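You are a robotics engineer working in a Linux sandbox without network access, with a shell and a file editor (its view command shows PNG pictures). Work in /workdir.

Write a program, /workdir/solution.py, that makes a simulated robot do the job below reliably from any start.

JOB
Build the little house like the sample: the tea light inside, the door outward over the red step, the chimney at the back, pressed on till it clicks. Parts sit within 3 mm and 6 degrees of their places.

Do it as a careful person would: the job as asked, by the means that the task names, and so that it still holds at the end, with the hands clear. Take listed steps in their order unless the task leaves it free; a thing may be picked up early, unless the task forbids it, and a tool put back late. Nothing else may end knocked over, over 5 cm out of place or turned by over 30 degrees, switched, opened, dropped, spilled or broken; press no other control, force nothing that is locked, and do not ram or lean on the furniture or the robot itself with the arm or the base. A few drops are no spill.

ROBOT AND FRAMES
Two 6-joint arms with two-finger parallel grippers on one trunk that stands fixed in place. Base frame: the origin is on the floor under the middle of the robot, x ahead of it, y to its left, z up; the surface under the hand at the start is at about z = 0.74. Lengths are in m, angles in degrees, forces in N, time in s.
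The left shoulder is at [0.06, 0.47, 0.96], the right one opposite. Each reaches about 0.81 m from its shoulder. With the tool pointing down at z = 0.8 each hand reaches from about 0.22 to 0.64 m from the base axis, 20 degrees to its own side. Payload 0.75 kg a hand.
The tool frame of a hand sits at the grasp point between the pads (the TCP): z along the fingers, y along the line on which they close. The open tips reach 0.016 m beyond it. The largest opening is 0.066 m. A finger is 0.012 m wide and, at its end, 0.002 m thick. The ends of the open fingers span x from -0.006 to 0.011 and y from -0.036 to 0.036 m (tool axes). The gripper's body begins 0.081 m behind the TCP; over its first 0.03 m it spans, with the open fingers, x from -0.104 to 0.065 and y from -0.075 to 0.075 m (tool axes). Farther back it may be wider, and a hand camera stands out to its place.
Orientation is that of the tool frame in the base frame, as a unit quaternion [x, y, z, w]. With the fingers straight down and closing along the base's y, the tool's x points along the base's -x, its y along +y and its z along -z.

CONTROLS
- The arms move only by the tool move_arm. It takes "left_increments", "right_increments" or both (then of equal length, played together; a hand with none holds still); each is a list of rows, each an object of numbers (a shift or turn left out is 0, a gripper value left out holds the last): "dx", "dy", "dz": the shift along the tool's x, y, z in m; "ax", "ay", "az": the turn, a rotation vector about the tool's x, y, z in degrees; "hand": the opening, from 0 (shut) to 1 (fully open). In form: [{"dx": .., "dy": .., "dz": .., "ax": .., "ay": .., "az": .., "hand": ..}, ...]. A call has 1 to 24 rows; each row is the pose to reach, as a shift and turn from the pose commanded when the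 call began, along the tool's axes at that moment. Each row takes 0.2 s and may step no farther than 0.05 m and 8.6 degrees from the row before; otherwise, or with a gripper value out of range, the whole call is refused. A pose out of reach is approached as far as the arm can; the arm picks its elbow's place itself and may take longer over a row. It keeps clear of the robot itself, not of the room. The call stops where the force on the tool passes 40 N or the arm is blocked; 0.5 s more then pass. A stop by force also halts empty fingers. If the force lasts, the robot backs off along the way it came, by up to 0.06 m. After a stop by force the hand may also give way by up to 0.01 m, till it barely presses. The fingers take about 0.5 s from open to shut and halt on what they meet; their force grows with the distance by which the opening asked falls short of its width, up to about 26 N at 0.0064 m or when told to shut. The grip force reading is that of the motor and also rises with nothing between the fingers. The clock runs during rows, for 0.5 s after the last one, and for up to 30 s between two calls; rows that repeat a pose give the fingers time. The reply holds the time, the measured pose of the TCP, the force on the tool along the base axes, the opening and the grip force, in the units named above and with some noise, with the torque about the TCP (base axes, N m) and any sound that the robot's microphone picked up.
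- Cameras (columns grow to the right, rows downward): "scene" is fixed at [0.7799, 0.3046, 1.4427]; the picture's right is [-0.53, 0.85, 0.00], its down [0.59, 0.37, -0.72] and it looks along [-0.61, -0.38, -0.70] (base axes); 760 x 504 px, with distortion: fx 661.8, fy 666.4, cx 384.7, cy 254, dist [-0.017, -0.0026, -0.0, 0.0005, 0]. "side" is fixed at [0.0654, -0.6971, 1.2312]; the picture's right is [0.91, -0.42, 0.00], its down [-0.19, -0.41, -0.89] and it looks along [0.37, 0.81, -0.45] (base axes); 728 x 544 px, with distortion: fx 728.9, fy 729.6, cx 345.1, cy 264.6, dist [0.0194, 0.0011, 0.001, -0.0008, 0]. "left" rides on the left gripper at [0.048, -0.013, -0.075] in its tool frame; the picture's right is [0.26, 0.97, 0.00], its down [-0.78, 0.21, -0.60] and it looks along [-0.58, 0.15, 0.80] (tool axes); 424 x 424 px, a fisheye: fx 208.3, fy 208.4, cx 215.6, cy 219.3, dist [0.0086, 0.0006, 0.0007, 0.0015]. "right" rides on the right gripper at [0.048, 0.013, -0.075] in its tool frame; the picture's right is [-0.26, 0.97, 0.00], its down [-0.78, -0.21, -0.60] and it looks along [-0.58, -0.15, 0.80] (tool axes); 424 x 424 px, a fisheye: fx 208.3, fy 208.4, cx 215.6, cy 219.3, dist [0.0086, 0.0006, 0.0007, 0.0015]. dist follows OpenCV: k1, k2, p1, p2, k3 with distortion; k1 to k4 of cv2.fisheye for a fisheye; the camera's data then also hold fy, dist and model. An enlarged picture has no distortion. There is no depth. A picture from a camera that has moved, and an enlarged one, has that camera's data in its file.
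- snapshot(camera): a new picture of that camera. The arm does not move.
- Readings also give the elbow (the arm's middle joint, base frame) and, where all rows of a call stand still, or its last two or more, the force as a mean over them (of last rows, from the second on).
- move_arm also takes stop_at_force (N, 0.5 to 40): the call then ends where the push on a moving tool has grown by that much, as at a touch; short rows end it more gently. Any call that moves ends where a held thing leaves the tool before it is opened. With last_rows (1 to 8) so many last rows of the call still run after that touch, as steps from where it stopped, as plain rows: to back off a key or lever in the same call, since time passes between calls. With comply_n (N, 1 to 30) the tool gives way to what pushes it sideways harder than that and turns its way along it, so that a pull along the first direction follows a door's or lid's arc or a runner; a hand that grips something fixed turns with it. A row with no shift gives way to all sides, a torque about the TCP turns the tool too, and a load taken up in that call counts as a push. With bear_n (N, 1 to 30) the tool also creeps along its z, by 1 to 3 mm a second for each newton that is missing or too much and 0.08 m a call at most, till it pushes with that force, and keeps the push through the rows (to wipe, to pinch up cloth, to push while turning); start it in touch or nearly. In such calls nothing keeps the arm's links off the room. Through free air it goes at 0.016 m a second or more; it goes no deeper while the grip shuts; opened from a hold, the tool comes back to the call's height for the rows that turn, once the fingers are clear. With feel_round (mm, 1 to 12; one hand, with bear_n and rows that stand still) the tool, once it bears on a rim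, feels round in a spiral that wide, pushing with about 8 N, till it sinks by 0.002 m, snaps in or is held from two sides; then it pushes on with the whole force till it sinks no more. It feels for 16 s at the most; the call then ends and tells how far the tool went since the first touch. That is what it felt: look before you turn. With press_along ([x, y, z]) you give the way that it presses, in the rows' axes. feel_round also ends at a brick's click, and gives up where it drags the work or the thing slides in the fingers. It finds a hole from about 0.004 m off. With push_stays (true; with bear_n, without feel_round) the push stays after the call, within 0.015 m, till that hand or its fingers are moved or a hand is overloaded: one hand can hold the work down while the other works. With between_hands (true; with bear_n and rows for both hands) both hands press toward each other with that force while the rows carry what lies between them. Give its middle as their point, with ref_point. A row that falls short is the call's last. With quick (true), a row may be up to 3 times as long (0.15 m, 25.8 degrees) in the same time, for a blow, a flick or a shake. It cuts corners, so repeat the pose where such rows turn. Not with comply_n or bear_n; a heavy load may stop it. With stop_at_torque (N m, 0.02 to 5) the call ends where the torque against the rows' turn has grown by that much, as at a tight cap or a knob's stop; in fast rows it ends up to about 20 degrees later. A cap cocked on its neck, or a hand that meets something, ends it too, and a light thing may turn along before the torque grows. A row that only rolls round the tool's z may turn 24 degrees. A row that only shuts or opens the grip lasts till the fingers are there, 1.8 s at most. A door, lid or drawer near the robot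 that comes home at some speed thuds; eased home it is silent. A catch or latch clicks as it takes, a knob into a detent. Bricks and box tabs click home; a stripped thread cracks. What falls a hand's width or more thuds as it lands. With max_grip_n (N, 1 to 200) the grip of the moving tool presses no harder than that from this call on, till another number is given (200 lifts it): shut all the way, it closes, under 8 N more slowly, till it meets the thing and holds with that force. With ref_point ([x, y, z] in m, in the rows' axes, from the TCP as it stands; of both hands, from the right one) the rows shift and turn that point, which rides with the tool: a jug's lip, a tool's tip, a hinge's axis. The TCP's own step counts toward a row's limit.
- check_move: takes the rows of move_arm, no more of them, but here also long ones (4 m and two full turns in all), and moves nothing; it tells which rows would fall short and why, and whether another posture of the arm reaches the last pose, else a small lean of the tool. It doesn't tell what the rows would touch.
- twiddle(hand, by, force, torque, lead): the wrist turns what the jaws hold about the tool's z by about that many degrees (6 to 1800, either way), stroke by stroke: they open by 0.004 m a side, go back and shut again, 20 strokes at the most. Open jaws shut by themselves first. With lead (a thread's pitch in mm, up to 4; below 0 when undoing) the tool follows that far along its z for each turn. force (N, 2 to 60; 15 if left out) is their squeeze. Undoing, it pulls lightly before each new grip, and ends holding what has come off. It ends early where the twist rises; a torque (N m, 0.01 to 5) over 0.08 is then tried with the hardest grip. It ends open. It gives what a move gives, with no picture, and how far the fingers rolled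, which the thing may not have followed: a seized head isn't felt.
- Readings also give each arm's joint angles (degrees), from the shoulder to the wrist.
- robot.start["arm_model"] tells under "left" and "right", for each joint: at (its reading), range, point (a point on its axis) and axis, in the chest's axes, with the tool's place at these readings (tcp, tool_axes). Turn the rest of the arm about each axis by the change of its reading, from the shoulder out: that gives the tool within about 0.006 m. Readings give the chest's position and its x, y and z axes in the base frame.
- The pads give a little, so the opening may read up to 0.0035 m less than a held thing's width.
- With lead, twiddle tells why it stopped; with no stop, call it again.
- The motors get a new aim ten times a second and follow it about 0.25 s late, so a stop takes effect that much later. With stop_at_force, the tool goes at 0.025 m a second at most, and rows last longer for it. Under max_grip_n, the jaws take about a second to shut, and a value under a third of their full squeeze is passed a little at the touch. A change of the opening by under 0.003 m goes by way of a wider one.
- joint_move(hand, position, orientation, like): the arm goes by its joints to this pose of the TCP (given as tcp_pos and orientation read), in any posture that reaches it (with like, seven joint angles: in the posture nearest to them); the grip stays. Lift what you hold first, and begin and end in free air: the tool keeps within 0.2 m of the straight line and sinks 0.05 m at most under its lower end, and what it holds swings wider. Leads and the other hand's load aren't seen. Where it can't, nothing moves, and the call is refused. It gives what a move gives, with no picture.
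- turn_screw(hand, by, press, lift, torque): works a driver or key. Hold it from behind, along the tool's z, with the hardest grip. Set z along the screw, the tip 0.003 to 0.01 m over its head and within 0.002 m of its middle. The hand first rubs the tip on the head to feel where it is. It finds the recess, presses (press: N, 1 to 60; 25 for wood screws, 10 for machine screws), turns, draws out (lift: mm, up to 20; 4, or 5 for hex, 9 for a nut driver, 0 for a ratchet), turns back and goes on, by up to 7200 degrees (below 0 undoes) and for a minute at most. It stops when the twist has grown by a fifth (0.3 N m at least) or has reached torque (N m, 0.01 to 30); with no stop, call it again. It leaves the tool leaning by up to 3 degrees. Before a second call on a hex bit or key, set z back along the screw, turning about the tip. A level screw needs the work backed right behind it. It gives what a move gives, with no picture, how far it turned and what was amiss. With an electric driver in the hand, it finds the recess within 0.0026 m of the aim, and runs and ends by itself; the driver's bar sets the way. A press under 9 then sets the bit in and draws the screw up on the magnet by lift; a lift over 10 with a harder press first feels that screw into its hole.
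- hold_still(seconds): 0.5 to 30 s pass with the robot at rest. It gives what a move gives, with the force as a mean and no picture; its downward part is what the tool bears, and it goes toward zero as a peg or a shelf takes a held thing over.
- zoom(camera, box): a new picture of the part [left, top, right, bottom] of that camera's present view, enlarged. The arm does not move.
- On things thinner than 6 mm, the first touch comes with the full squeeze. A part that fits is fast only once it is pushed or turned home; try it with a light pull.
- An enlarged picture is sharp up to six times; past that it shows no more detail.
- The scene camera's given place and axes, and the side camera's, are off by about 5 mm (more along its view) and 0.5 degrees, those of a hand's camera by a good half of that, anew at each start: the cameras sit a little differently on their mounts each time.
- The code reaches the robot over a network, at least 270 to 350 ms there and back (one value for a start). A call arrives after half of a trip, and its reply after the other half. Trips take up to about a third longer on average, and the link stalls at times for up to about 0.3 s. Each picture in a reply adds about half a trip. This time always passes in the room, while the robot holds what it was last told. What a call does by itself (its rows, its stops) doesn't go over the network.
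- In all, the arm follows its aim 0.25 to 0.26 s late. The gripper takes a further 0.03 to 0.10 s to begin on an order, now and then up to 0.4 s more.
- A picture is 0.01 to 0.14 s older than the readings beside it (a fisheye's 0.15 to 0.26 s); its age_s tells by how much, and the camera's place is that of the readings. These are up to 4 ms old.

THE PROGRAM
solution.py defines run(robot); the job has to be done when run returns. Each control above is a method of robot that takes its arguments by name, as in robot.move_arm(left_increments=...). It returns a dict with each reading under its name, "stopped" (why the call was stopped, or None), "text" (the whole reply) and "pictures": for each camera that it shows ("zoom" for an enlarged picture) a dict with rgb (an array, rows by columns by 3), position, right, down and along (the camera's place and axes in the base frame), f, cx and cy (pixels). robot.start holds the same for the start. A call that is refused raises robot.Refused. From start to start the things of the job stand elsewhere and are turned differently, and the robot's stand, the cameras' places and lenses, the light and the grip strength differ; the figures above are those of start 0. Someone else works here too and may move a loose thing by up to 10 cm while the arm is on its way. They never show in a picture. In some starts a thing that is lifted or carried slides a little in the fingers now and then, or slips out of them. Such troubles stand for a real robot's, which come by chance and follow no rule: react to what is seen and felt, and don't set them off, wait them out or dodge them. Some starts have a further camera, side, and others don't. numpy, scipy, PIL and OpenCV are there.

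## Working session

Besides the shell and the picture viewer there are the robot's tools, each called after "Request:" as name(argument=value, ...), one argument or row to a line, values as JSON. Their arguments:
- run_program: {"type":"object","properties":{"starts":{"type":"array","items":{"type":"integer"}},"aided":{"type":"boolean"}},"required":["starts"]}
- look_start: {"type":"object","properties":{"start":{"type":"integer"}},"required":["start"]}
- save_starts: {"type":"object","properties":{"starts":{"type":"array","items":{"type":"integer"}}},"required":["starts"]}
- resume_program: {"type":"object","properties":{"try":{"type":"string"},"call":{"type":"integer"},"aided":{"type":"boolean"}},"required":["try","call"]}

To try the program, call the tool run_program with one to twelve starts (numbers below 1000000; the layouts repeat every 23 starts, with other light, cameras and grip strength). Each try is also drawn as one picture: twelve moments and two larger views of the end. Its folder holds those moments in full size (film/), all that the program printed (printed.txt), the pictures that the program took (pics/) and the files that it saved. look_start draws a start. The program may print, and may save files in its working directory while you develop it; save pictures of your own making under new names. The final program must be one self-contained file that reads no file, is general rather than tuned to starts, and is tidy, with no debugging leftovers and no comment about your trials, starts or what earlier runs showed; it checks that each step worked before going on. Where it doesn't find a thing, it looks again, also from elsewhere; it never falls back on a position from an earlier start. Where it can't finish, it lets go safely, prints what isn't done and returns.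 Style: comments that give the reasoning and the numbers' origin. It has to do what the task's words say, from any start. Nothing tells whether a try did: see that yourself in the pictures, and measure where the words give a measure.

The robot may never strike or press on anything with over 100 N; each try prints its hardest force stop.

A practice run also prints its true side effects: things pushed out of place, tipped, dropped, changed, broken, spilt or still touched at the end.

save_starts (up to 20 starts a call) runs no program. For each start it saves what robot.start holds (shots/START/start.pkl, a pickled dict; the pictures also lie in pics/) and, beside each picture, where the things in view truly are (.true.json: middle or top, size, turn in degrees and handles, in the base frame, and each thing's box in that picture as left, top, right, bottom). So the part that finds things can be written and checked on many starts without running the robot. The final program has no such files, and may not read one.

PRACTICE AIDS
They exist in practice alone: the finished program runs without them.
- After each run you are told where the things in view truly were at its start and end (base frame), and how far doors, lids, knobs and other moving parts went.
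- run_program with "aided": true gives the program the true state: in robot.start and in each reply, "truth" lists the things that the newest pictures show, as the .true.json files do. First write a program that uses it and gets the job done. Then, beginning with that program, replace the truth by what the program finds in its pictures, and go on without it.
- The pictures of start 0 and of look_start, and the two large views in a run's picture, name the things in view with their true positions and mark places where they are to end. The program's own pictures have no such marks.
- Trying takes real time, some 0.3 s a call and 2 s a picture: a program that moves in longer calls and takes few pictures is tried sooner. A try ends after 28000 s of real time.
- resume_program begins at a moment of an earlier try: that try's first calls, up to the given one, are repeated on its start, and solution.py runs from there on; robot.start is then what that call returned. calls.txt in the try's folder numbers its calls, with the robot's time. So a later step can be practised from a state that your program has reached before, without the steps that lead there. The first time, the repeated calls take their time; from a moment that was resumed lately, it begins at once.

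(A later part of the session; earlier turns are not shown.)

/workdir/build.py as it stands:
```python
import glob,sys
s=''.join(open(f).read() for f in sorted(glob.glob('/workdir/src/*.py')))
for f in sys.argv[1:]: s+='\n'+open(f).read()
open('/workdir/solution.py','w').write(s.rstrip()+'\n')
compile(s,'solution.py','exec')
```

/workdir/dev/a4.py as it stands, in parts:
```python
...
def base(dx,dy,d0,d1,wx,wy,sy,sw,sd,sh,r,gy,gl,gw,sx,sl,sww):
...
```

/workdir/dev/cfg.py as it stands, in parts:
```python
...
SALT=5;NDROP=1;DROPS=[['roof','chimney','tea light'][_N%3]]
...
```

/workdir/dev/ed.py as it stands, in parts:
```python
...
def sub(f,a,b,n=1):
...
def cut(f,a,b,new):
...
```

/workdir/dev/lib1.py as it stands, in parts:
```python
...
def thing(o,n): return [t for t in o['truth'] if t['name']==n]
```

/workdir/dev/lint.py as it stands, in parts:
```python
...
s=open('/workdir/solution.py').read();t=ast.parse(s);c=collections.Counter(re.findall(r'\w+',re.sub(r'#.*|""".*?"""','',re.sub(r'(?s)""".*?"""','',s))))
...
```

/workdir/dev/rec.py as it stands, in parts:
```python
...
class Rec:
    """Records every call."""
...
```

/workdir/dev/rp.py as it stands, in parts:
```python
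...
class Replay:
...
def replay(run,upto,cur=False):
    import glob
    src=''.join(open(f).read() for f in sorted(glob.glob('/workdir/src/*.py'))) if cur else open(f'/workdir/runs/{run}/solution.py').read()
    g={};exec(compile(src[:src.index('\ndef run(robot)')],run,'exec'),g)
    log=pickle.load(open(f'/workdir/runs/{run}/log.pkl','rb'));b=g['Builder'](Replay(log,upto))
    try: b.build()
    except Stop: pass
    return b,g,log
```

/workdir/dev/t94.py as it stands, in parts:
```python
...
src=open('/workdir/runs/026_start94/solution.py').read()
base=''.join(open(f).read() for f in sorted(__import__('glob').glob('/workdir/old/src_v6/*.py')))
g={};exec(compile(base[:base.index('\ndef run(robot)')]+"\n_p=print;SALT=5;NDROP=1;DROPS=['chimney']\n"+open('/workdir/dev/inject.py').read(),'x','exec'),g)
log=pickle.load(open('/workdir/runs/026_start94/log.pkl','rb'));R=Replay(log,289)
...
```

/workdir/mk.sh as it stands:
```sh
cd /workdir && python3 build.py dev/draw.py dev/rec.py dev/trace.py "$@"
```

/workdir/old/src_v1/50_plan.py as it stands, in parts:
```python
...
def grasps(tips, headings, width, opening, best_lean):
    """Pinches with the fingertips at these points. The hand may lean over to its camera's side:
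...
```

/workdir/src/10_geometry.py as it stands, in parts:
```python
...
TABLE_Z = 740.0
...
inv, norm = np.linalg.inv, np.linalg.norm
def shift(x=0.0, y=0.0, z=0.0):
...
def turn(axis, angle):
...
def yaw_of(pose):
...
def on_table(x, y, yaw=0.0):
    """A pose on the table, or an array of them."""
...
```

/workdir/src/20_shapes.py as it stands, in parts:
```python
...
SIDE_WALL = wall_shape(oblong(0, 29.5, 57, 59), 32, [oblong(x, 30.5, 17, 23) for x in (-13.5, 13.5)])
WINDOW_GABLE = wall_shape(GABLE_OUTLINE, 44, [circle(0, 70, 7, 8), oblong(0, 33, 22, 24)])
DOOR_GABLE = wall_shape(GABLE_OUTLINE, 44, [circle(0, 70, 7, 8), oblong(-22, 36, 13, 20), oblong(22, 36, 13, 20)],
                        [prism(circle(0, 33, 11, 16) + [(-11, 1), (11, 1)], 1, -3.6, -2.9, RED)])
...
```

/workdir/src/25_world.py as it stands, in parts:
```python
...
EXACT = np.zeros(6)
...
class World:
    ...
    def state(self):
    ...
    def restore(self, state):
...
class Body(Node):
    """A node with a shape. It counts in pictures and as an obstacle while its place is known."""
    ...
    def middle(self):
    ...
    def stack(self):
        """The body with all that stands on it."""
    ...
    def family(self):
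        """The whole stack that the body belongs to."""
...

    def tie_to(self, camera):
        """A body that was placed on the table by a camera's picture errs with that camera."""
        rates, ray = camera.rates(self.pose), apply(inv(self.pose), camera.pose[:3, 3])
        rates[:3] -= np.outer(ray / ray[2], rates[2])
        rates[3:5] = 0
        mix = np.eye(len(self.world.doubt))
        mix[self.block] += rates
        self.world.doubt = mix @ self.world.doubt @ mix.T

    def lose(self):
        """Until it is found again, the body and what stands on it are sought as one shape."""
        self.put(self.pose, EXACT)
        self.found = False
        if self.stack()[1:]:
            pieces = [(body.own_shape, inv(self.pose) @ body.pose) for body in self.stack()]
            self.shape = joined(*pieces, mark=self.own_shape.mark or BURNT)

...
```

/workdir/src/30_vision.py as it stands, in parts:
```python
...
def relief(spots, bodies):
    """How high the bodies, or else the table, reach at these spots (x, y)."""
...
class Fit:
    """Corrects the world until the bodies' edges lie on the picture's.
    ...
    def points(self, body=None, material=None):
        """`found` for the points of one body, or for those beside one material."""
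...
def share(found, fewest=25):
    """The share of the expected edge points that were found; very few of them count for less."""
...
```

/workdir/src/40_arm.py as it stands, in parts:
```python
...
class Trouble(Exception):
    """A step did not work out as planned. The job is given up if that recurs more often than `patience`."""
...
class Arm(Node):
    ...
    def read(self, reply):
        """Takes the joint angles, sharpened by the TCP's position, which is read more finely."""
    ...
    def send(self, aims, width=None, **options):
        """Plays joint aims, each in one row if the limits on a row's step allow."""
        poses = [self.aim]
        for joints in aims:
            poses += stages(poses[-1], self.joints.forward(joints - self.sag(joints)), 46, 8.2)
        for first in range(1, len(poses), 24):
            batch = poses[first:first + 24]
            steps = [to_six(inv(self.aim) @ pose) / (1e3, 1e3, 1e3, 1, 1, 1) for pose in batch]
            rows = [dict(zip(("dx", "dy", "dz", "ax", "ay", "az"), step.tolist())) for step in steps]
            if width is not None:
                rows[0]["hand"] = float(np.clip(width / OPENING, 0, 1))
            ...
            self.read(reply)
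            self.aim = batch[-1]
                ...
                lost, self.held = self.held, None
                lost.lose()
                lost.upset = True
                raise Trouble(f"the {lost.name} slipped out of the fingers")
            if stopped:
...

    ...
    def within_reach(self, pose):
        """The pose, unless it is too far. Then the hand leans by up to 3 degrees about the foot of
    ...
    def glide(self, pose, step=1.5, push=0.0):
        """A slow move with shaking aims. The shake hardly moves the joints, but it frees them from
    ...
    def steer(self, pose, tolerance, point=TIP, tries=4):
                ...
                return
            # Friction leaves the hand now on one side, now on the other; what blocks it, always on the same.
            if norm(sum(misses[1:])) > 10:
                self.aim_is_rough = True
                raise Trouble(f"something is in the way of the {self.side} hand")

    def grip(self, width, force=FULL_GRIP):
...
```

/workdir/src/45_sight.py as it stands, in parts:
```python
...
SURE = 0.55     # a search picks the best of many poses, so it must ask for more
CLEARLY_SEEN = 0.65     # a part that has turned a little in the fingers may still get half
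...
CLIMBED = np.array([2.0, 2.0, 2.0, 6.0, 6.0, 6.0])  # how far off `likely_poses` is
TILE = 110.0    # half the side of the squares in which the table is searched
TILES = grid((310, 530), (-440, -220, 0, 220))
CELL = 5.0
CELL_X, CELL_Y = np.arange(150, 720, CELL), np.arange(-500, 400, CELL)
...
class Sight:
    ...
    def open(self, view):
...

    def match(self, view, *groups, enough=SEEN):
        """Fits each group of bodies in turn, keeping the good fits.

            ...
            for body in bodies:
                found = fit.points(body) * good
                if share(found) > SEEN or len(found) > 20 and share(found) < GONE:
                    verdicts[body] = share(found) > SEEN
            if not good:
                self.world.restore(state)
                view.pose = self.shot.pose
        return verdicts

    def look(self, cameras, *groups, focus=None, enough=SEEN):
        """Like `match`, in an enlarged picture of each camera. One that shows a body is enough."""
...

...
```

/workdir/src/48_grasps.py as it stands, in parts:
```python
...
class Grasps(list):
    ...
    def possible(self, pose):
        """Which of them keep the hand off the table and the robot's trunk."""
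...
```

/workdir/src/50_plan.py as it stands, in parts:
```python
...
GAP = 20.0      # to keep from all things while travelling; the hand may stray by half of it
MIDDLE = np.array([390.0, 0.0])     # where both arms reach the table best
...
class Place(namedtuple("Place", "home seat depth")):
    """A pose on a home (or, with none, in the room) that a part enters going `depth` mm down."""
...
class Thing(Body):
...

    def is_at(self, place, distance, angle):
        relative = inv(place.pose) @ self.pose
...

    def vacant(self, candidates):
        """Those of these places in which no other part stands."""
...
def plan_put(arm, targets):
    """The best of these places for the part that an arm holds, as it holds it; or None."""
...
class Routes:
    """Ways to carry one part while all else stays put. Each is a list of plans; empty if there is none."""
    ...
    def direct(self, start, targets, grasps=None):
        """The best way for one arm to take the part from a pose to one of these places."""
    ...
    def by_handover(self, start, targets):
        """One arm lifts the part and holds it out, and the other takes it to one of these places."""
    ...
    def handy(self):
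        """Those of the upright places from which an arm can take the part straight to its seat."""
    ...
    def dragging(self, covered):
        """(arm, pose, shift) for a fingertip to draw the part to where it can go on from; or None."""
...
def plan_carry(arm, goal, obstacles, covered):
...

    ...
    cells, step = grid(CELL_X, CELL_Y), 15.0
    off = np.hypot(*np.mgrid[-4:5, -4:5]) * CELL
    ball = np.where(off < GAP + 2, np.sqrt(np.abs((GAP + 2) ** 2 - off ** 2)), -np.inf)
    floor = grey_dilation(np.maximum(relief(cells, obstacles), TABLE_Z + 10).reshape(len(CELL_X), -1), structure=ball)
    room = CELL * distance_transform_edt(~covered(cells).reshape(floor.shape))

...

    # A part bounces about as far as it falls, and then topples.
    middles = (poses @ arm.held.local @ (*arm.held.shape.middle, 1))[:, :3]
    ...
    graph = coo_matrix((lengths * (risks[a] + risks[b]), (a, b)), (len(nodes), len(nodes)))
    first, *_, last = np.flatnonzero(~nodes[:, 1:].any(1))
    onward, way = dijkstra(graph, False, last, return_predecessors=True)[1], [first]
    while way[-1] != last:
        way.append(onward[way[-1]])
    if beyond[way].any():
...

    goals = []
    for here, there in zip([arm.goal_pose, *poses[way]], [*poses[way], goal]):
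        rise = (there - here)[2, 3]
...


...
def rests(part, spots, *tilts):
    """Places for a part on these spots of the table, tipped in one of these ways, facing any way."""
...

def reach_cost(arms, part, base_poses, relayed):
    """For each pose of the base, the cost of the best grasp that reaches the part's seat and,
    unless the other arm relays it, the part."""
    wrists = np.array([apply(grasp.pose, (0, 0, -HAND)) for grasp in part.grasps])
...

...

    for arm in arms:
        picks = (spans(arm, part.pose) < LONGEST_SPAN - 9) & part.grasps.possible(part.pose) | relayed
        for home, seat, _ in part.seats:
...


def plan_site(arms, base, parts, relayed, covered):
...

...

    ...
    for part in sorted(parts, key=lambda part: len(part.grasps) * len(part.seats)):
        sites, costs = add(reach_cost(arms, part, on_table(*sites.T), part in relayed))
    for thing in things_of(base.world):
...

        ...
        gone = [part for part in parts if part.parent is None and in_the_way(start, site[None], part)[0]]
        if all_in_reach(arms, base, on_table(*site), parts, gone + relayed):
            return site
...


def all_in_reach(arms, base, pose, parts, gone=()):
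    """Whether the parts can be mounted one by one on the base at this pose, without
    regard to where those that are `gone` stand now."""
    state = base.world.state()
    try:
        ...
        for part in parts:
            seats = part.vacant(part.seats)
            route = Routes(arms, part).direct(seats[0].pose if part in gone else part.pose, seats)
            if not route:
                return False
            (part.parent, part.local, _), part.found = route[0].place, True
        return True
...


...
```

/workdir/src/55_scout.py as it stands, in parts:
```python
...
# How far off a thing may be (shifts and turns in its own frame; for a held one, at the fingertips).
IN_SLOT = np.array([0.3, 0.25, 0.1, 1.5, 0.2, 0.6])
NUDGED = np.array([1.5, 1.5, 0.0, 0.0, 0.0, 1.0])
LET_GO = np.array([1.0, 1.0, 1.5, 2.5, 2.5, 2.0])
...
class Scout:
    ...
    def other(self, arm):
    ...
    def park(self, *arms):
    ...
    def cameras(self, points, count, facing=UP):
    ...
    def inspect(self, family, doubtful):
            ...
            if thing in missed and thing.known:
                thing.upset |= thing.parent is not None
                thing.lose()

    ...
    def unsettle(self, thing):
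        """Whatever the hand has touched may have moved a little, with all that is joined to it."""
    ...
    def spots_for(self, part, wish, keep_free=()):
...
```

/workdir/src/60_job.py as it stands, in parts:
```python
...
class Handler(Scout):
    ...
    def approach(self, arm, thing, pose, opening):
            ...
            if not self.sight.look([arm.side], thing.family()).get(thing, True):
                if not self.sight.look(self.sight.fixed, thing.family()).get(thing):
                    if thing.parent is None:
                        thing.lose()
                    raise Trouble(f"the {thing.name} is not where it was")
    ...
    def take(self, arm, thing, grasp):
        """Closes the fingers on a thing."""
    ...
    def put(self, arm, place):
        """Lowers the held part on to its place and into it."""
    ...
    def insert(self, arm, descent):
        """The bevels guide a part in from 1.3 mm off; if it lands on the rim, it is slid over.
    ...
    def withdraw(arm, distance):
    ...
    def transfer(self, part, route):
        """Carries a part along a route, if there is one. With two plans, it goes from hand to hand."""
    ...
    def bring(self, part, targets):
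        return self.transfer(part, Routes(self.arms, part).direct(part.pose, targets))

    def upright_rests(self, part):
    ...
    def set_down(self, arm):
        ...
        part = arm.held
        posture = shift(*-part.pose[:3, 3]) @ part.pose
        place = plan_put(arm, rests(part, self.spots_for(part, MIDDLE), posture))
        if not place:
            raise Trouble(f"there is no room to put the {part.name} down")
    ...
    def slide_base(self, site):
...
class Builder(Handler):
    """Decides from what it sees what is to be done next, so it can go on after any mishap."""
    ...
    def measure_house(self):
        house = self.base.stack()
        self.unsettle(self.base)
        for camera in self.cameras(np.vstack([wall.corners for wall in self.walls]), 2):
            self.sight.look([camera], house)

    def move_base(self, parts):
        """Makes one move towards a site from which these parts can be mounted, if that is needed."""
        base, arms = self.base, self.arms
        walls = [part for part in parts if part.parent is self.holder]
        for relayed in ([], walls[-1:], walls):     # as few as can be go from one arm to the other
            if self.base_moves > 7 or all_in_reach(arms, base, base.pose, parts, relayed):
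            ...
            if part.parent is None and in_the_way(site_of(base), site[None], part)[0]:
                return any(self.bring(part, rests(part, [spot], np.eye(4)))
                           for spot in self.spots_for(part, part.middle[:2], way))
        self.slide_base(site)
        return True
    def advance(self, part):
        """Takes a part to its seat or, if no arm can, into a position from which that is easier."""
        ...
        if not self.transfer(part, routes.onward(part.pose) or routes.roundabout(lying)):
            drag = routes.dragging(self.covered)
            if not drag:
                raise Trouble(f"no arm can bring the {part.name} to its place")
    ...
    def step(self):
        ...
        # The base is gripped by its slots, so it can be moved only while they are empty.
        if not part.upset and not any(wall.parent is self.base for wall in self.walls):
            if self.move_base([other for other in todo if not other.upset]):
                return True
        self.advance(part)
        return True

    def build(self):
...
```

```bash
cd /workdir && awk '/^class Fit/,/^def guesses/' src/30_vision.py | head -130; sed -n 1,60p src/25_world.py; cat dev/ed.py
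```

```text
class Fit:
    """Corrects the world until the bodies' edges lie on the picture's.

    `found` tells for each point of the outline, from 0 to 1, whether the picture bears it out.
    """

    def __init__(self, view, bodies, reaches=(10, 5, 3)):
        self.play = play = Play(view, bodies)
        rough_fit(play)
        for reach in reaches:
            self.outline = outline = Outline(view, bodies, play.others)
            self.found = np.zeros(len(outline.owner))
            if len(outline.owner) < 6:
                return
            offsets, suits = outline.edges(view, reach)
            rows = np.arange(len(offsets))
            for width in np.geomspace(reach / 2, max(reach / 6, 0.6), 5):
                pixels, rates = play.pixel_rates(outline)
                rates = np.einsum("ni,nik->nk", outline.normal, rates)
                gaps = offsets - ((pixels - outline.pixels) * outline.normal).sum(1, keepdims=True)
                weights = suits / (1 + (gaps / width) ** 2 / 2) ** 2
                pick = weights.argmax(1)
                gap, suit = gaps[rows, pick], suits[rows, pick]
                # Neighbouring points err alike, so each counts as if it were twice as far off.
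                weight = weights[rows, pick] / (2 * width) ** 2
                information = rates.T @ (rates * weight[:, None]) + np.eye(len(play.used))
                play.use(np.linalg.solve(information, rates.T @ (weight * gap) - play.used))
        play.narrow(information)
        self.found = np.minimum(suit / 0.3, 1) * (np.abs(gap) < 1.5)

    def points(self, body=None, material=None):
        """`found` for the points of one body, or for those beside one material."""
        mine = np.ones(len(self.found), bool)
        if body is not None:
            mine &= self.outline.owner == self.play.bodies.index(body)
        if material is not None:
            mine &= (self.outline.materials == material).any(1)
        return self.found[mine]


def share(found, fewest=25):
    """The share of the expected edge points that were found; very few of them count for less."""
    return found.sum() / max(len(found), fewest)


def guesses(view, shape, rests, centre, reach, known):
# ----------------------------------------------------------------------------------------------
# What is known about the room. Arms, cameras and things form a tree of poses, and one Kalman
# filter holds the doubt about all of them. So a picture of the base also corrects the arm that
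# took it, and a picture of the fingers corrects the camera's mount.
# ----------------------------------------------------------------------------------------------

EXACT = np.zeros(6)
Placed = namedtuple("Placed", "shape pose")     # a shape at a pose that is only thought of


class World:
    def __init__(self):
        self.nodes, self.doubt = [], np.zeros((0, 0))
        Body(self, "trunk", TRUNK, Node(self))

    def state(self):
        return [(node.parent, node.local) for node in self.nodes], self.doubt.copy()

    def restore(self, state):
        for node, link in zip(self.nodes, state[0]):
            node.parent, node.local = link
        self.doubt = state[1].copy()

    def bodies(self):
        return [node for node in self.nodes if isinstance(node, Body) and node.known]


class Node:
    """A pose relative to a parent (or the room). Its error is a small motion in its own frame."""

    def __init__(self, world, parent=None, local=np.eye(4), spread=EXACT):
        self.world, self.parent, self.local = world, parent, local
        self.block = slice(len(world.doubt), len(world.doubt) + 6)
        world.nodes.append(self)
        world.doubt = np.pad(world.doubt, (0, 6))
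        self.loosen(spread)

    @property
    def pose(self):
        return self.parent.pose @ self.local if self.parent else self.local

    def own_rates(self):
        return np.eye(6)

    def nudge(self, error):
        self.local = self.local @ from_six(error)

    def rates(self, frame):
        """How this node moves, in the given frame, with each of the world's errors."""
        rates = self.parent.rates(frame) if self.parent else np.zeros((6, len(self.world.doubt)))
        rates[:, self.block] = carry(inv(frame) @ self.pose) @ self.own_rates()
        return rates

    def loosen(self, spread, pivot=None, keep=1.0):
        """Adds doubt: shifts and turns in the pivot's frame. `keep` scales the doubt that was there."""
        root = np.diag(spread) if pivot is None else carry(inv(self.pose) @ pivot) * spread
        doubt = self.world.doubt
        doubt[self.block] *= keep
        doubt[:, self.block] *= keep
        doubt[self.block, self.block] += root @ root.T
import os;os.chdir('/workdir')
def sub(f,a,b,n=1):
    import glob;f=f if '/' in f else glob.glob(f'src/{f}*')[0]
    s=open(f).read();assert s.count(a)>=1,(f,a);open(f,'w').write(s.replace(a,b) if n==0 else s.replace(a,b,n))
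def cut(f,a,b,new):
    import glob;f=f if '/' in f else glob.glob(f'src/{f}*')[0]
    s=open(f).read();i=s.index(a);j=s.index(b,i+1) if b else len(s);open(f,'w').write(s[:i]+new+s[j:])
```

```bash
cd /workdir && cat > /tmp/e.py <<'EOF'
exec(open('/workdir/dev/ed.py').read())
# leaning walls
sub('45','''TILE = 110.0 ''','''IN_SLOT = np.array([0.3, 0.25, 0.1, 1.5, 0.2, 0.6])  # how far off a wall in a slot is
TILE = 110.0 ''')
sub('55','''IN_SLOT = np.array([0.3, 0.25, 0.1, 1.5, 0.2, 0.6])
''','')
sub('45','''                found = fit.points(body) * good
''','''                found = fit.points(body) * good
                if good and len(found) > 20 and share(found) < CLEARLY_SEEN:
                    found = self.try_leanings(view, body, found)
''')
sub('45','''    def look(self, cameras,''','''    def try_leanings(self, view, body, found):
        """Lets a wall that fits badly lean another way, if that is clearly better. Gives its `found`."""
        before = self.world.state()
        best = max(share(found) + 0.2, SURE), found, before
        for pose in body.leanings():
            body.put(pose, IN_SLOT, body.parent)
            found = Fit(view, [body]).found
            if share(found) > best[0]:
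                best = share(found), found, self.world.state()
            self.undo(view, before)
        self.undo(view, best[2])
        return best[1]

    def look(self, cameras,''')
sub('45','''            if not good:
                self.world.restore(state)
                view.pose = self.shot.pose
''','''            if not good:
                self.undo(view, state)
''')
sub('45','''    def match(self,''','''    def undo(self, view, state):
        self.world.restore(state)
        view.pose = self.shot.pose

    def match(self,''')
sub('25','''    def tie_to(self''','''    def leanings(self):
        """The poses in which a wall can rest in its slot: once pushed, it stays leaning by 7 to 10 degrees."""
        if self.shape not in (SIDE_WALL, DOOR_GABLE, WINDOW_GABLE) or not isinstance(self.parent, Body):
            return []
        upright = shift(*self.pose[:3, 3]) @ turn("z", yaw_of(self.pose))
        return [upright @ turn("x", angle) for angle in (0, -8.5, 8.5)]

    def tie_to(self''')
sub('25','''        self.put(self.pose, EXACT)
        self.found = False
''','''        self.found, self.upset = False, self.upset or self.parent is not None
        self.put(self.pose, EXACT)
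''')
sub('40','''                lost.lose()
                lost.upset = True
''','''                lost.lose()
''')
sub('55','''                thing.upset |= thing.parent is not None
''','')
# blocked check
sub('40','''            # Friction leaves the hand now on one side, now on the other; what blocks it, always on the same.
            if norm(sum(misses[1:])) > 10:
''','''            # Friction leaves the hand now on one side, now on the other. What blocks it leaves it
            # always on the same side, and never too low.
            if norm(np.maximum(sum(misses[1:]), (-np.inf, -np.inf, 0))) > 10:
''')
# approach
sub('60','''                if not self.sight.look(self.sight.fixed, thing.family()).get(thing):
                    if thing.parent is None:
''','''                verdicts = self.sight.look(self.sight.fixed, thing.family())
                if not verdicts.get(thing):
                    if thing.parent is None or verdicts.get(thing.parent):
''')
cut('60','''        house = self.base.stack()
        self.unsettle(self.base)''','''    def move_base''','''        house = self.base.stack()
        self.unsettle(self.base)
        walls = np.vstack([wall.corners for wall in self.walls])
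        looks = [self.sight.look([camera], house) for camera in self.cameras(walls, 2)]
        for wall in self.walls:
            if {verdicts[wall] for verdicts in looks if wall in verdicts} == {False}:
                wall.lose()
                raise Trouble(f"the {wall.name} is not where it was")

''')
# clearing
cut('60','''                return any(self.bring(part, rests(part, [spot], np.eye(4)))''','''        self.slide_base(site)''','''                return any(self.bring(part, rests(part, [spot], part.posture))
                           for spot in self.spots_for(part, part.middle[:2], way))
''')
sub('60','''        posture = shift(*-part.pose[:3, 3]) @ part.pose
        place = plan_put(arm, rests(part, self.spots_for(part, MIDDLE), posture))
''','''        place = plan_put(arm, rests(part, self.spots_for(part, MIDDLE), part.posture))
''')
sub('50','''    def is_at(self''','''    @property
    def posture(self):
        return shift(*-self.pose[:3, 3]) @ self.pose

    def is_at(self''')
sub('60','''        return self.transfer(part, Routes(self.arms, part).direct(part.pose, targets))
''','''        direct = partial(Routes(self.arms, part).direct, part.pose, targets)
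        return self.transfer(part, direct() or part.upset and direct(part.rescues) or [])
''')
sub('60','''        if not part.upset and not any(wall.parent is self.base for wall in self.walls):
            if self.move_base([other for other in todo if not other.upset]):
                return True
        self.advance(part)
''','''        if part.upset or any(wall.parent is self.base for wall in self.walls) or not self.move_base(todo):
            self.advance(part)
''')
sub('60','''            drag = routes.dragging(self.covered)
''','''            drag = part.parent is None and routes.dragging(self.covered)
''')
sub('50','''on_table(*sites.T), part in relayed))''','''on_table(*sites.T), part in relayed or part.upset))''')
sub('50','''def reach_cost(arms, part, base_poses, relayed):
    """For each pose of the base, the cost of the best grasp that reaches the part's seat and,
    unless the other arm relays it, the part."""''','''def reach_cost(arms, part, base_poses, regrasped):
    """For each pose of the base, the cost of the best grasp that reaches the part's seat and,
    unless it is grasped anew on the way, the part."""''')
sub('50','''part.grasps.possible(part.pose) | relayed''','''part.grasps.possible(part.pose) | regrasped''')
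sub('50','''on_table(*site), parts, gone + relayed):''','''on_table(*site), parts, relayed, gone):''')
cut('50','''def all_in_reach(''','''    state = base.world.state()''','''def all_in_reach(arms, base, pose, parts, relayed, gone=()):
    """Whether the parts can be mounted one by one on the base at this pose. The `relayed` ones may
    go from hand to hand; those that are `gone` or have fallen will first be put somewhere handy."""
''')
sub('50','''            seats = part.vacant(part.seats)
            route = Routes(arms, part).direct(seats[0].pose if part in gone else part.pose, seats)
''','''            routes, seats = Routes(arms, part), part.vacant(part.seats)
            start = seats[0].pose if part in gone or part.upset else part.pose
            route = routes.direct(start, seats) or part in relayed and routes.by_handover(start, seats)
''')
sub('50','''route[0].place, True''','''route[-1].place, True''')
# carry
sub('50','''    off = np.hypot(*np.mgrid[-4:5, -4:5]) * CELL
    ball = np.where(off < GAP + 2, np.sqrt(np.abs((GAP + 2) ** 2 - off ** 2)), -np.inf)
''','''    off = np.hypot(*np.mgrid[-8:9, -8:9]) * CELL / 1.9     # the arm cuts corners, so it needs more room sideways
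    ball = np.where(off < GAP + 2, np.sqrt(np.abs((GAP + 2) ** 2 - off ** 2)), -np.inf)
''')
sub('50','''    # A part bounces about''','''    first, *_, last = np.flatnonzero(~nodes[:, 1:].any(1))
    poses[first], poses[last] = arm.goal_pose, arm.within_reach(goal)

    # A part bounces about''')
sub('50','''.max(1)

    first,''','''.max(1)
    first,''')
sub('50','''    first, *_, last = np.flatnonzero(~nodes[:, 1:].any(1))
    onward''','''    onward''')
sub('50','''zip([arm.goal_pose, *poses[way]], [*poses[way], goal])''','''zip(poses[way], poses[way[1:]])''')
EOF
python3 /tmp/e.py; python3 build.py; python3 dev/lint.py | grep -v "undefined top"; cat dev/b6.py; grep -n "def relief" -A14 src/*.py | cut -d- -f3-; grep -n "feelers" src/20_shapes.py
```

```text
# draws the carries of the offline planner
__name__='x';exec(open('/workdir/dev/b4.py').read());ims=[]
for n in map(int,sys.argv[1:]):
    B=scene(n);im=np.repeat((~B.covered(grid(CELL_X,CELL_Y)).reshape(len(CELL_X),-1,1)*200+40).astype('u1'),3,2);im=cv2.resize(im,None,fx=5,fy=5,interpolation=0)
    P=lambda p:(np.asarray(p)[...,1::-1]+(502,-148)).astype(np.int32)
    for t in things_of(B.world): cv2.polylines(im,[cv2.convexHull(P(t.corners))],1,(150,150,150),1)
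    d0=B.deliver;out=[]
    def deliver(a,pl):
        p=a.held;a.goal=a.joints.readings=a.inverse(shift(z=20)@p.pose@a.grasp.pose);p.put(shift(z=20)@p.pose,EXACT,a)
        ow=28*unit((pl.pose-B.base.pose)[:3,3]*(1,1,0))*(p in B.gables);goal=shift(*ow)@Descent(a,pl).over(pl.depth+20);ob=obstacles_of(B.world,p);t0=time.time()
        way=plan_carry(a,goal,ob,B.covered);dt=time.time()-t0;old=plan_way(a,goal,ob,a.width)
        low=lambda w:np.array([apply(a.forward(q)@p.local,p.shape.corners)[:,2].min()-740 for q in w])
        if way:
            M=np.array([apply(a.forward(q)@p.local,p.shape.middle) for q in way]);h=low(way)
            for u,v,z in zip(M,M[1:],h): cv2.line(im,P(u).tolist(),P(v).tolist(),(int(min(255,max(0,z-30)*3)),int(max(0,200-z*2)),0),2)
            out.append('%s n%d/%d h%.0f,%.0f/%.0f,%.0f gap%.0f'%(p.name[:3],len(way),len(old),h.mean(),h.max(),low(old).mean(),low(old).max(),min(clearance(arm_at(a,a.forward(q),a.width),ob,30) for q in way[3:-3] or way)))
        else: out.append(p.name+' NONE')
        d0(a,pl)
    B.deliver=deliver;B.build();print(n,*out)
    cv2.polylines(im,[cv2.convexHull(P(B.base.corners))],1,(0,0,255),1);ims.append(im[:520,50:830])
sheet(ims,3,520)
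src/30_vision.py:117:def relief(spots, bodies):
    """How high the bodies, or else the table, reach at these spots (x, y)."""
    far = 1e6   # from so high up, all rays are as good as upright
    eye = np.r_[spots.mean(0), TABLE_Z + far]
    return eye[2] - np.minimum(cast(eye, unit(np.insert(spots, 2, TABLE_Z, axis=1) - eye), bodies)[0], far)


class Outline:
    """The points on the bodies' edges that should show in a view, with the material on each side."""

    def __init__(self, view, bodies, others=()):
        eye, everything = view.pose[:3, 3], [*bodies, *others]
        owner = np.concatenate([np.full(len(b.shape.points), i) for i, b in enumerate(bodies)])
        local = np.vstack([b.shape.points for b in bodies])
        points = np.vstack([apply(b.pose, b.shape.points) for b in bodies])
69:        self.feelers = np.vstack([self.points[::3], self.corners[::len(self.corners) // 100 + 1]])
```

```bash
cd /workdir && sed -i 's/ob,30) for q in way\[3:-3\]/ob,50) for q in way[3:-3]/' dev/b6.py && time python3 dev/b6.py 8 2 4 6 9 10 | cut -c1-330
```

```text
8 tea n36/23 h45,48/56,60 gap19 sid n21/20 h52,75/78,90 gap14 sid n39/30 h75,134/111,143 gap15 doo n61/37 h38,46/62,68 gap19 win n50/36 h59,107/132,179 gap13 roo n38/30 h76,135/129,160 gap21 chi n34/22 h92,173/152,200 gap17
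2 tea n18/16 h45,48/56,61 gap20 roo n9/11 h29,32/34,40 gap37 chi n11/12 h29,32/35,41 gap29 sid n25/28 h55,79/86,108 gap16 sid n34/35 h83,135/127,168 gap14 doo n28/23 h72,107/89,110 gap20 win n13/13 h39,46/47,48 gap22 roo n38/28 h83,146/131,168 gap15 chi n40/22 h83,175/145,187 gap18
4 tea n13/13 h45,48/55,60 gap19 sid n36/27 h60,76/89,108 gap11 sid n34/33 h80,133/118,148 gap19 doo n27/24 h37,46/90,110 gap18 win n18/16 h38,46/50,54 gap19 roo n34/24 h80,134/110,133 gap24 chi n49/36 h80,173/171,200 gap14
6 tea n13/14 h45,51/55,60 gap19 sid n32/24 h50,73/79,90 gap12 sid n41/31 h71,135/120,155 gap14 doo n31/23 h35,46/67,76 gap19 win n47/37 h34,46/100,128 gap19 roo n30/26 h81,130/129,171 gap22 chi n40/29 h79,173/161,202 gap18
9 tea n15/18 h45,49/67,80 gap19 sid n32/21 h55,74/73,88 gap19 sid n29/30 h79,135/113,148 gap15 doo n49/37 h38,47/95,108 gap19 win n39/30 h65,118/106,130 gap20 roo n61/42 h68,143/137,160 gap15 chi n60/41 h70,174/174,200 gap17
10 tea n16/15 h42,48/56,61 gap15 sid n20/26 h55,74/86,108 gap17 sid n44/37 h78,134/115,148 gap18 doo n27/22 h72,107/87,108 gap20 win n12/12 h39,46/47,49 gap22 roo n35/27 h86,145/129,166 gap15 chi n44/23 h81,173/146,184 gap14
real	0m23.888s
user	0m29.390s
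sys	0m1.575s
```

View /workdir/dev/m.png

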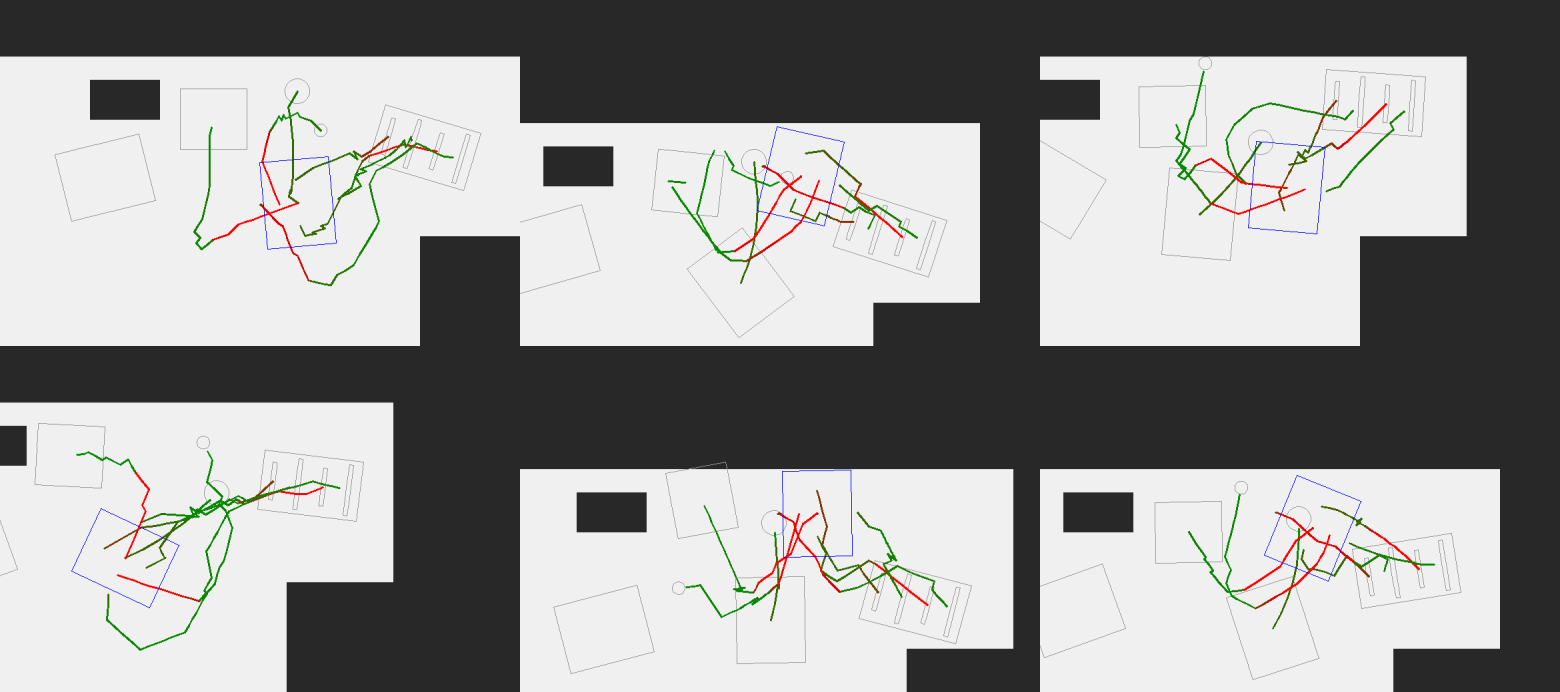

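```bash
cd /workdir && cat > /tmp/e.py <<'EOF'
exec(open('/workdir/dev/ed.py').read())
cut('50','''    off = np.hypot(*np.mgrid[-8:9''','''    room = CELL''','''    # The arm cuts corners, so it gets twice the gap sideways; and a peak may stand between the cells.
    off = np.hypot(*np.mgrid[-8:9, -8:9]) * CELL / (2 * GAP + 2)
    dome = np.where(off < 1, (GAP + CELL) * np.sqrt(np.abs(1 - off ** 2)), -np.inf)
    floor = grey_dilation(np.maximum(relief(cells, obstacles), TABLE_Z + 7).reshape(len(CELL_X), -1), structure=dome)
''')
EOF
python3 /tmp/e.py; python3 build.py; python3 dev/lint.py | grep -v "undefined top"
cat > dev/tlean.py <<'EOF'
# replays with the old code, and at chosen calls runs the new match on the side
import sys,glob;sys.path.insert(0,'/workdir/dev')
from rp import *
np.set_printoptions(precision=1,suppress=True,linewidth=200)
run,lo,hi,drop=sys.argv[1],int(sys.argv[2]),int(sys.argv[3]),sys.argv[4]
base=''.join(open(f).read() for f in sorted(glob.glob('/workdir/old/src_v6/*.py')))
g={};exec(compile(base[:base.index('\ndef run(robot)')]+f"\n_p=print;SALT=5;NDROP=1;DROPS=['{drop}']\n"+open('/workdir/dev/inject.py').read(),'x','exec'),g)
import textwrap,re
new=open('/workdir/src/45_sight.py').read()+open('/workdir/src/25_world.py').read()
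def meth(n):
    i=new.index(f'    def {n}(');j=new.index('\n    def ',i);l={};exec(textwrap.dedent(new[i:j]),g,l);return l[n]
S=g['Sight'];S.undo=meth('undo');tl=meth('try_leanings');g['Body'].leanings=meth('leanings');nm=meth('match');om=S.match
def try_leanings(s,view,body,found):
    r=tl(s,view,body,found)
    if body.leanings(): print(R.i,body.name,'%.2f/%d -> %.2f'%(g['share'](found),len(found),g['share'](r)),'tilt %.1f'%g['tilt_of'](body.pose) if r is not found else '')
    return r
S.try_leanings=try_leanings
def match(s,view,*a,**k):
    if R.i>=lo:
        st=s.world.state();nm(s,view,*a,**k);s.world.restore(st)
    return om(s,view,*a,**k)
S.match=match
log=pickle.load(open(f'/workdir/runs/{run}/log.pkl','rb'));R=Replay(log,min(hi,len(log)-1))
b=g['Builder'](R)
try: b.build()
except Stop: pass
EOF
(python3 dev/tlean.py 026_start94 0 303 chimney > /tmp/a.txt &  python3 dev/tlean.py 026_start100 0 395 chimney > /tmp/b.txt; wait); cat /tmp/a.txt /tmp/b.txt | paste -sd'|' | fold -w 2000
```

```text
inject chimney|42 side wall 0.65/64 -> 0.65 |80 side wall 0.63/64 -> 0.63 |119 side wall 0.65/64 -> 0.65 |INJECT chimney 2 14 [427. -63. 781.]|Trouble: the chimney was dropped.|144 side wall 0.64/65 -> 0.64 |Trouble: something is in the way of the right hand.|183 side wall 0.60/65 -> 0.60 |206 side wall 0.60/65 -> 0.60 |248 side wall 0.62/55 -> 0.62 |289 door gable 0.25/92 -> 0.98 tilt 12.3|293 door gable 0.21/91 -> 0.99 tilt 12.7|294 door gable 0.14/124 -> 1.00 tilt 13.0|295 door gable 0.05/186 -> 0.98 tilt 12.2|296 door gable 0.29/159 -> 0.73 tilt 11.4|Trouble: the door gable is not where it was.|297 door gable 0.25/91 -> 0.97 tilt 12.3|300 door gable 0.19/89 -> 0.99 tilt 12.9|301 door gable 0.13/125 -> 0.99 tilt 13.1|302 door gable 0.06/185 -> 0.98 tilt 12.3|303 door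 gable 0.27/161 -> 0.73 tilt 11.2|Trouble: the door gable is not where it was.|inject chimney|42 side wall 0.57/66 -> 0.57 |79 side wall 0.61/40 -> 0.61 |119 side wall 0.61/63 -> 0.61 |149 side wall 0.63/27 -> 0.63 |198 side wall 0.63/47 -> 0.63 |218 side wall 0.57/70 -> 0.57 |Trouble: something is in the way of the left hand.|270 side wall 0.59/70 -> 0.59 |270 door gable 0.47/132 -> 0.87 tilt 5.5|271 door gable 0.31/145 -> 0.88 tilt 5.0|272 door gable 0.36/114 -> 0.88 tilt 5.0|273 side wall 0.62/49 -> 0.62 |273 door gable 0.38/176 -> 1.00 tilt 4.5|279 door gable 0.30/122 -> 0.89 tilt 5.6|280 door gable 0.36/112 -> 0.94 tilt 5.4|281 door gable 0.40/183 -> 0.98 tilt 4.8|289 door gable 0.27/142 -> 0.93 tilt 7.3|290 door gable 0.33/108 -> 0.93 tilt 7.3|291 door gable 0.20/182 -> 0.99 tilt 6.8|292 door gable 0.61/71 -> 0.87 tilt 7.2|293 door gable 0.36/113 -> 0.90 tilt 7.2|294 door gable 0.19/181 -> 1.00 tilt 6.7|297 side wall 0.61/49 -> 0.61 |297 door gable 0.29/106 -> 0.29 |298 door gable 0.17/157 -> 0.69 tilt 7.1|302 door gable 0.20/63 -> 0.20 |303 door gable 0.12/106 -> 0.86 tilt 7.7|Trouble: the roof is not where it was.|310 door gable 0.61/72 -> 0.85 tilt 7.2|322 door gable 0.35/114 -> 0.94 tilt 7.4
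|323 door gable 0.22/182 -> 1.00 tilt 6.7|325 side wall 0.59/51 -> 0.59 |325 door gable 0.32/94 -> 0.32 |326 door gable 0.19/158 -> 0.19 |330 door gable 0.20/55 -> 0.20 |331 door gable 0.11/105 -> 0.86 tilt 7.8|353 door gable 0.54/61 -> 0.81 tilt 7.2|354 door gable 0.15/92 -> 0.97 tilt 6.7|361 door gable 0.54/48 -> 0.80 tilt 7.5|362 door gable 0.11/91 -> 0.99 tilt 6.6|367 door gable 0.58/47 -> 0.79 tilt 7.4|368 door gable 0.15/84 -> 0.90 tilt 6.5|368 window gable 0.52/37 -> 0.52 |374 window gable 0.56/39 -> 0.56 |375 door gable 0.46/28 -> 0.76 tilt 7.6|376 door gable 0.41/90 -> 0.96 tilt 7.4|381 door gable 0.40/21 -> 0.95 tilt 7.4
```

```bash
cd /workdir && cat > /tmp/e.py <<'EOF'
exec(open('/workdir/dev/ed.py').read())
sub('25','by 7 to 10 degrees','by 5 to 13 degrees');sub('25','(0, -8.5, 8.5)','(0, -6, 6, -11, 11)')
EOF
python3 /tmp/e.py
cat > dev/cfg.py <<'EOF'
_N=int(_os.getcwd().split('start')[-1]) if 'start' in _os.getcwd() else 0
SALT=5;NDROP=int(_N==94);DROPS=['chimney']
_rinit=Rec.__init__
def _ri(s,r):
    _rinit(s,r)
    if _N>106: s.start={**s.start,'pictures':{k:v for k,v in s.start['pictures'].items() if k!='side'}};s.log[0]=('start',{},s.start);print('no side')
Rec.__init__=_ri
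# tilts a wall in its slot without telling the world model
_M={'mode':_N%4 if _N>102 else None};_adv=Builder.advance;_lean=Body.leanings
def _tilt(s,wall,a):
    arm,grasp,_=Routes(s.arms,wall).direct(wall.pose,[Place(wall.parent,wall.local,0)])[0]
    s.take(arm,wall,grasp)
    if wall.parent is s.base and wall in s.gables: a*=-np.sign(wall.pose[:3,1]@(wall.pose-s.base.pose)[:3,3])
    arm.glide(wall.pose@turn('x',a)@grasp.pose);arm.grip(grasp.opening);s.withdraw(arm,60);s.park(arm);print('tilted',wall.name)
def _advance(s,part):
    m=_M['mode'];todo={0:(s.window,s.door,7),1:(s.roof,s.walls[0],7*(-1)**(_N//4)),2:(s.walls[1],s.gables[_N//4%2],11),3:(s.roof,s.gables[_N//4%2],7)}.get(m)
    if todo and part is todo[0]:
        _M['mode']=None;_tilt(s,*todo[1:])
        if m!=3: return
        Body.leanings=lambda b:[]
        try: _adv(s,part)
        finally: Body.leanings=_lean
        return
    _adv(s,part)
Builder.advance=_advance
EOF
python3 build.py; python3 dev/lint.py | grep -v "undefined top"; time python3 dev/b4.py 0 1 2 3 4 5 6 7 8 9 10 11 12 13 14 15 16 17 18 19 20 21 22 | cut -c1-160; sh mk.sh dev/cfg.py dev/inject.py
```

```text
0 4s tea:r15 slide:r10[-30 100 -10] sid:l15 sid:l25 doo:l25 win:l10 roo:r20 chi:r35/w17 c2.2 ->roof[411.  -1.] lean35 
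1 7s tea:r0 chi:r5/w17 c0.2 ->[ 275. -220.] lean5 slide:r0[-120   20   50] sid:r15 sid:l25 doo:l20 win:l25 roo:r0 chi:r5/w17 c0.2 ->roof[ 341. -112.] lean5 
2 3s tea:r15 roo:r5 ->[ 420. -230.] lean5 chi:r0/w17 c0.1 ->[ 375. -145.] lean0 slide:r15[-160   90  -50] sid:l30 sid:l25 doo:l25 win:l15 roo:r5 chi:r15/w17 c0.
3 4s tea:l15 slide:r15[-50  40 -20] sid:l15 sid:l15 doo:l25 win:l10 roo:r15 chi:l5/w17 c0.2 ->roof[416.  46.] lean5 
4 3s tea:r0 slide:r0[-40 130   0] sid:r15 sid:r15 doo:r10 win:l30 roo:r0 chi:r15/w17 c0.7 ->roof[432. -54.] lean15 
5 3s tea:r5 slide:r10[-80  40 -10] sid:l15 sid:l15 doo:l20 win:l10 roo:r10 chi:l20/w17 c1.0 ->roof[389.  32.] lean20 
6 1s tea:r0 sid:r15 sid:r15 doo:r10 win:r35 roo:r0 chi:r0/w17 c0.1 ->roof[ 492. -276.] lean0 
7 2s tea:r15 slide:r20[-90  10   0] sid:l25 sid:l15 doo:l10 win:l15 roo:r5 chi:l15/w17 c0.7 ->roof[425.  -9.] lean15 
8 1s tea:r10 sid:l15 sid:l20 doo:l15 win:l35 roo:r20 chi:r10/w17 c0.4 ->roof[455. -33.] lean10 
9 1s tea:r15 slide:r20[-160   70    0] sid:l25 sid:l25 doo:l5 win:l25 roo:r10 chi:r5/w17 c0.2 ->roof[400. -34.] lean5 
10 2s tea:r15 slide:r15[-150   60  -40] sid:r35 sid:l25 doo:l25 win:l15 roo:r5 chi:r15/w17 c0.7 ->roof[432. -17.] lean15 
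11 3s tea:r15 slide:r0[-80  80  20] sid:r15 sid:l25 doo:l30 win:l20 roo:r0 chi:l25/w17 c1.4 ->roof[400. -53.] lean25 
12 3s tea:r0 slide:r5[ 0 10 30] sid:l25 sid:l15 doo:l30 win:l10 roo:r10 chi:r15/w17 c0.7 ->roof[426.  15.] lean15 
13 2s tea:r15 slide:r15[-70  20 -30] sid:l30 sid:l15 doo:l15 win:l25 roo:r10 chi:l35/w17 c2.2 ->roof[471. -23.] lean35 
14 1s tea:l5 sid:l15 sid:l40 doo:l15 win:l15 roo:r20 chi:r15/w17 c0.7 ->roof[444.  -9.] lean15 
15 2s tea:r0 slide:r0[-30  10   0] sid:r25 sid:l25 doo:l15 win:l20 roo:r0 chi:r0/w17 c0.1 ->roof[411. -44.] lean0 
16 1s tea:r5 sid:r25 sid:l15 doo:l10 win:l25 roo:r15 chi:r20/w17 c1.0 ->roof[459. -15.] lean20 
17 3s tea:r10 chi:r0/w17 c0.1 ->[ 405. -145.] lean0 slide:r10[-110   90  -50] sid:r35 sid:l25 doo:l40 win:l25 roo:r10 chi:r15/w17 c0.7 ->roof[468. -20.] lean15 
18 1s tea:r0 sid:r15 sid:r25 doo:r10 win:r35 roo:r5 chi:r5/w17 c0.2 ->roof[ 471. -150.] lean5 
19 4s tea:r5 slide:r5[-100   80  -10] sid:l15 sid:l15 doo:l10 win:l10 roo:r10 chi:l10/w17 c0.4 ->roof[403.  17.] lean10 
20 2s tea:r15 slide:r20[-140   10   80] sid:r25 sid:l40 doo:r40 win:l40 roo:r5 chi:r15/w17 c0.7 ->roof[459. -83.] lean15 
21 1s tea:r0 sid:r15 sid:r25 doo:r15 win:r30 roo:r5 chi:r5/w17 c0.2 ->roof[ 535. -229.] lean5 
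22 2s tea:r0 slide:r0[-20   0 -10] sid:r15 sid:l30 doo:r25 win:l35 roo:r5 chi:r0/w17 c0.1 ->roof[436. -68.] lean0 
real	0m56.869s
user	1m5.860s
sys	0m3.188s
```

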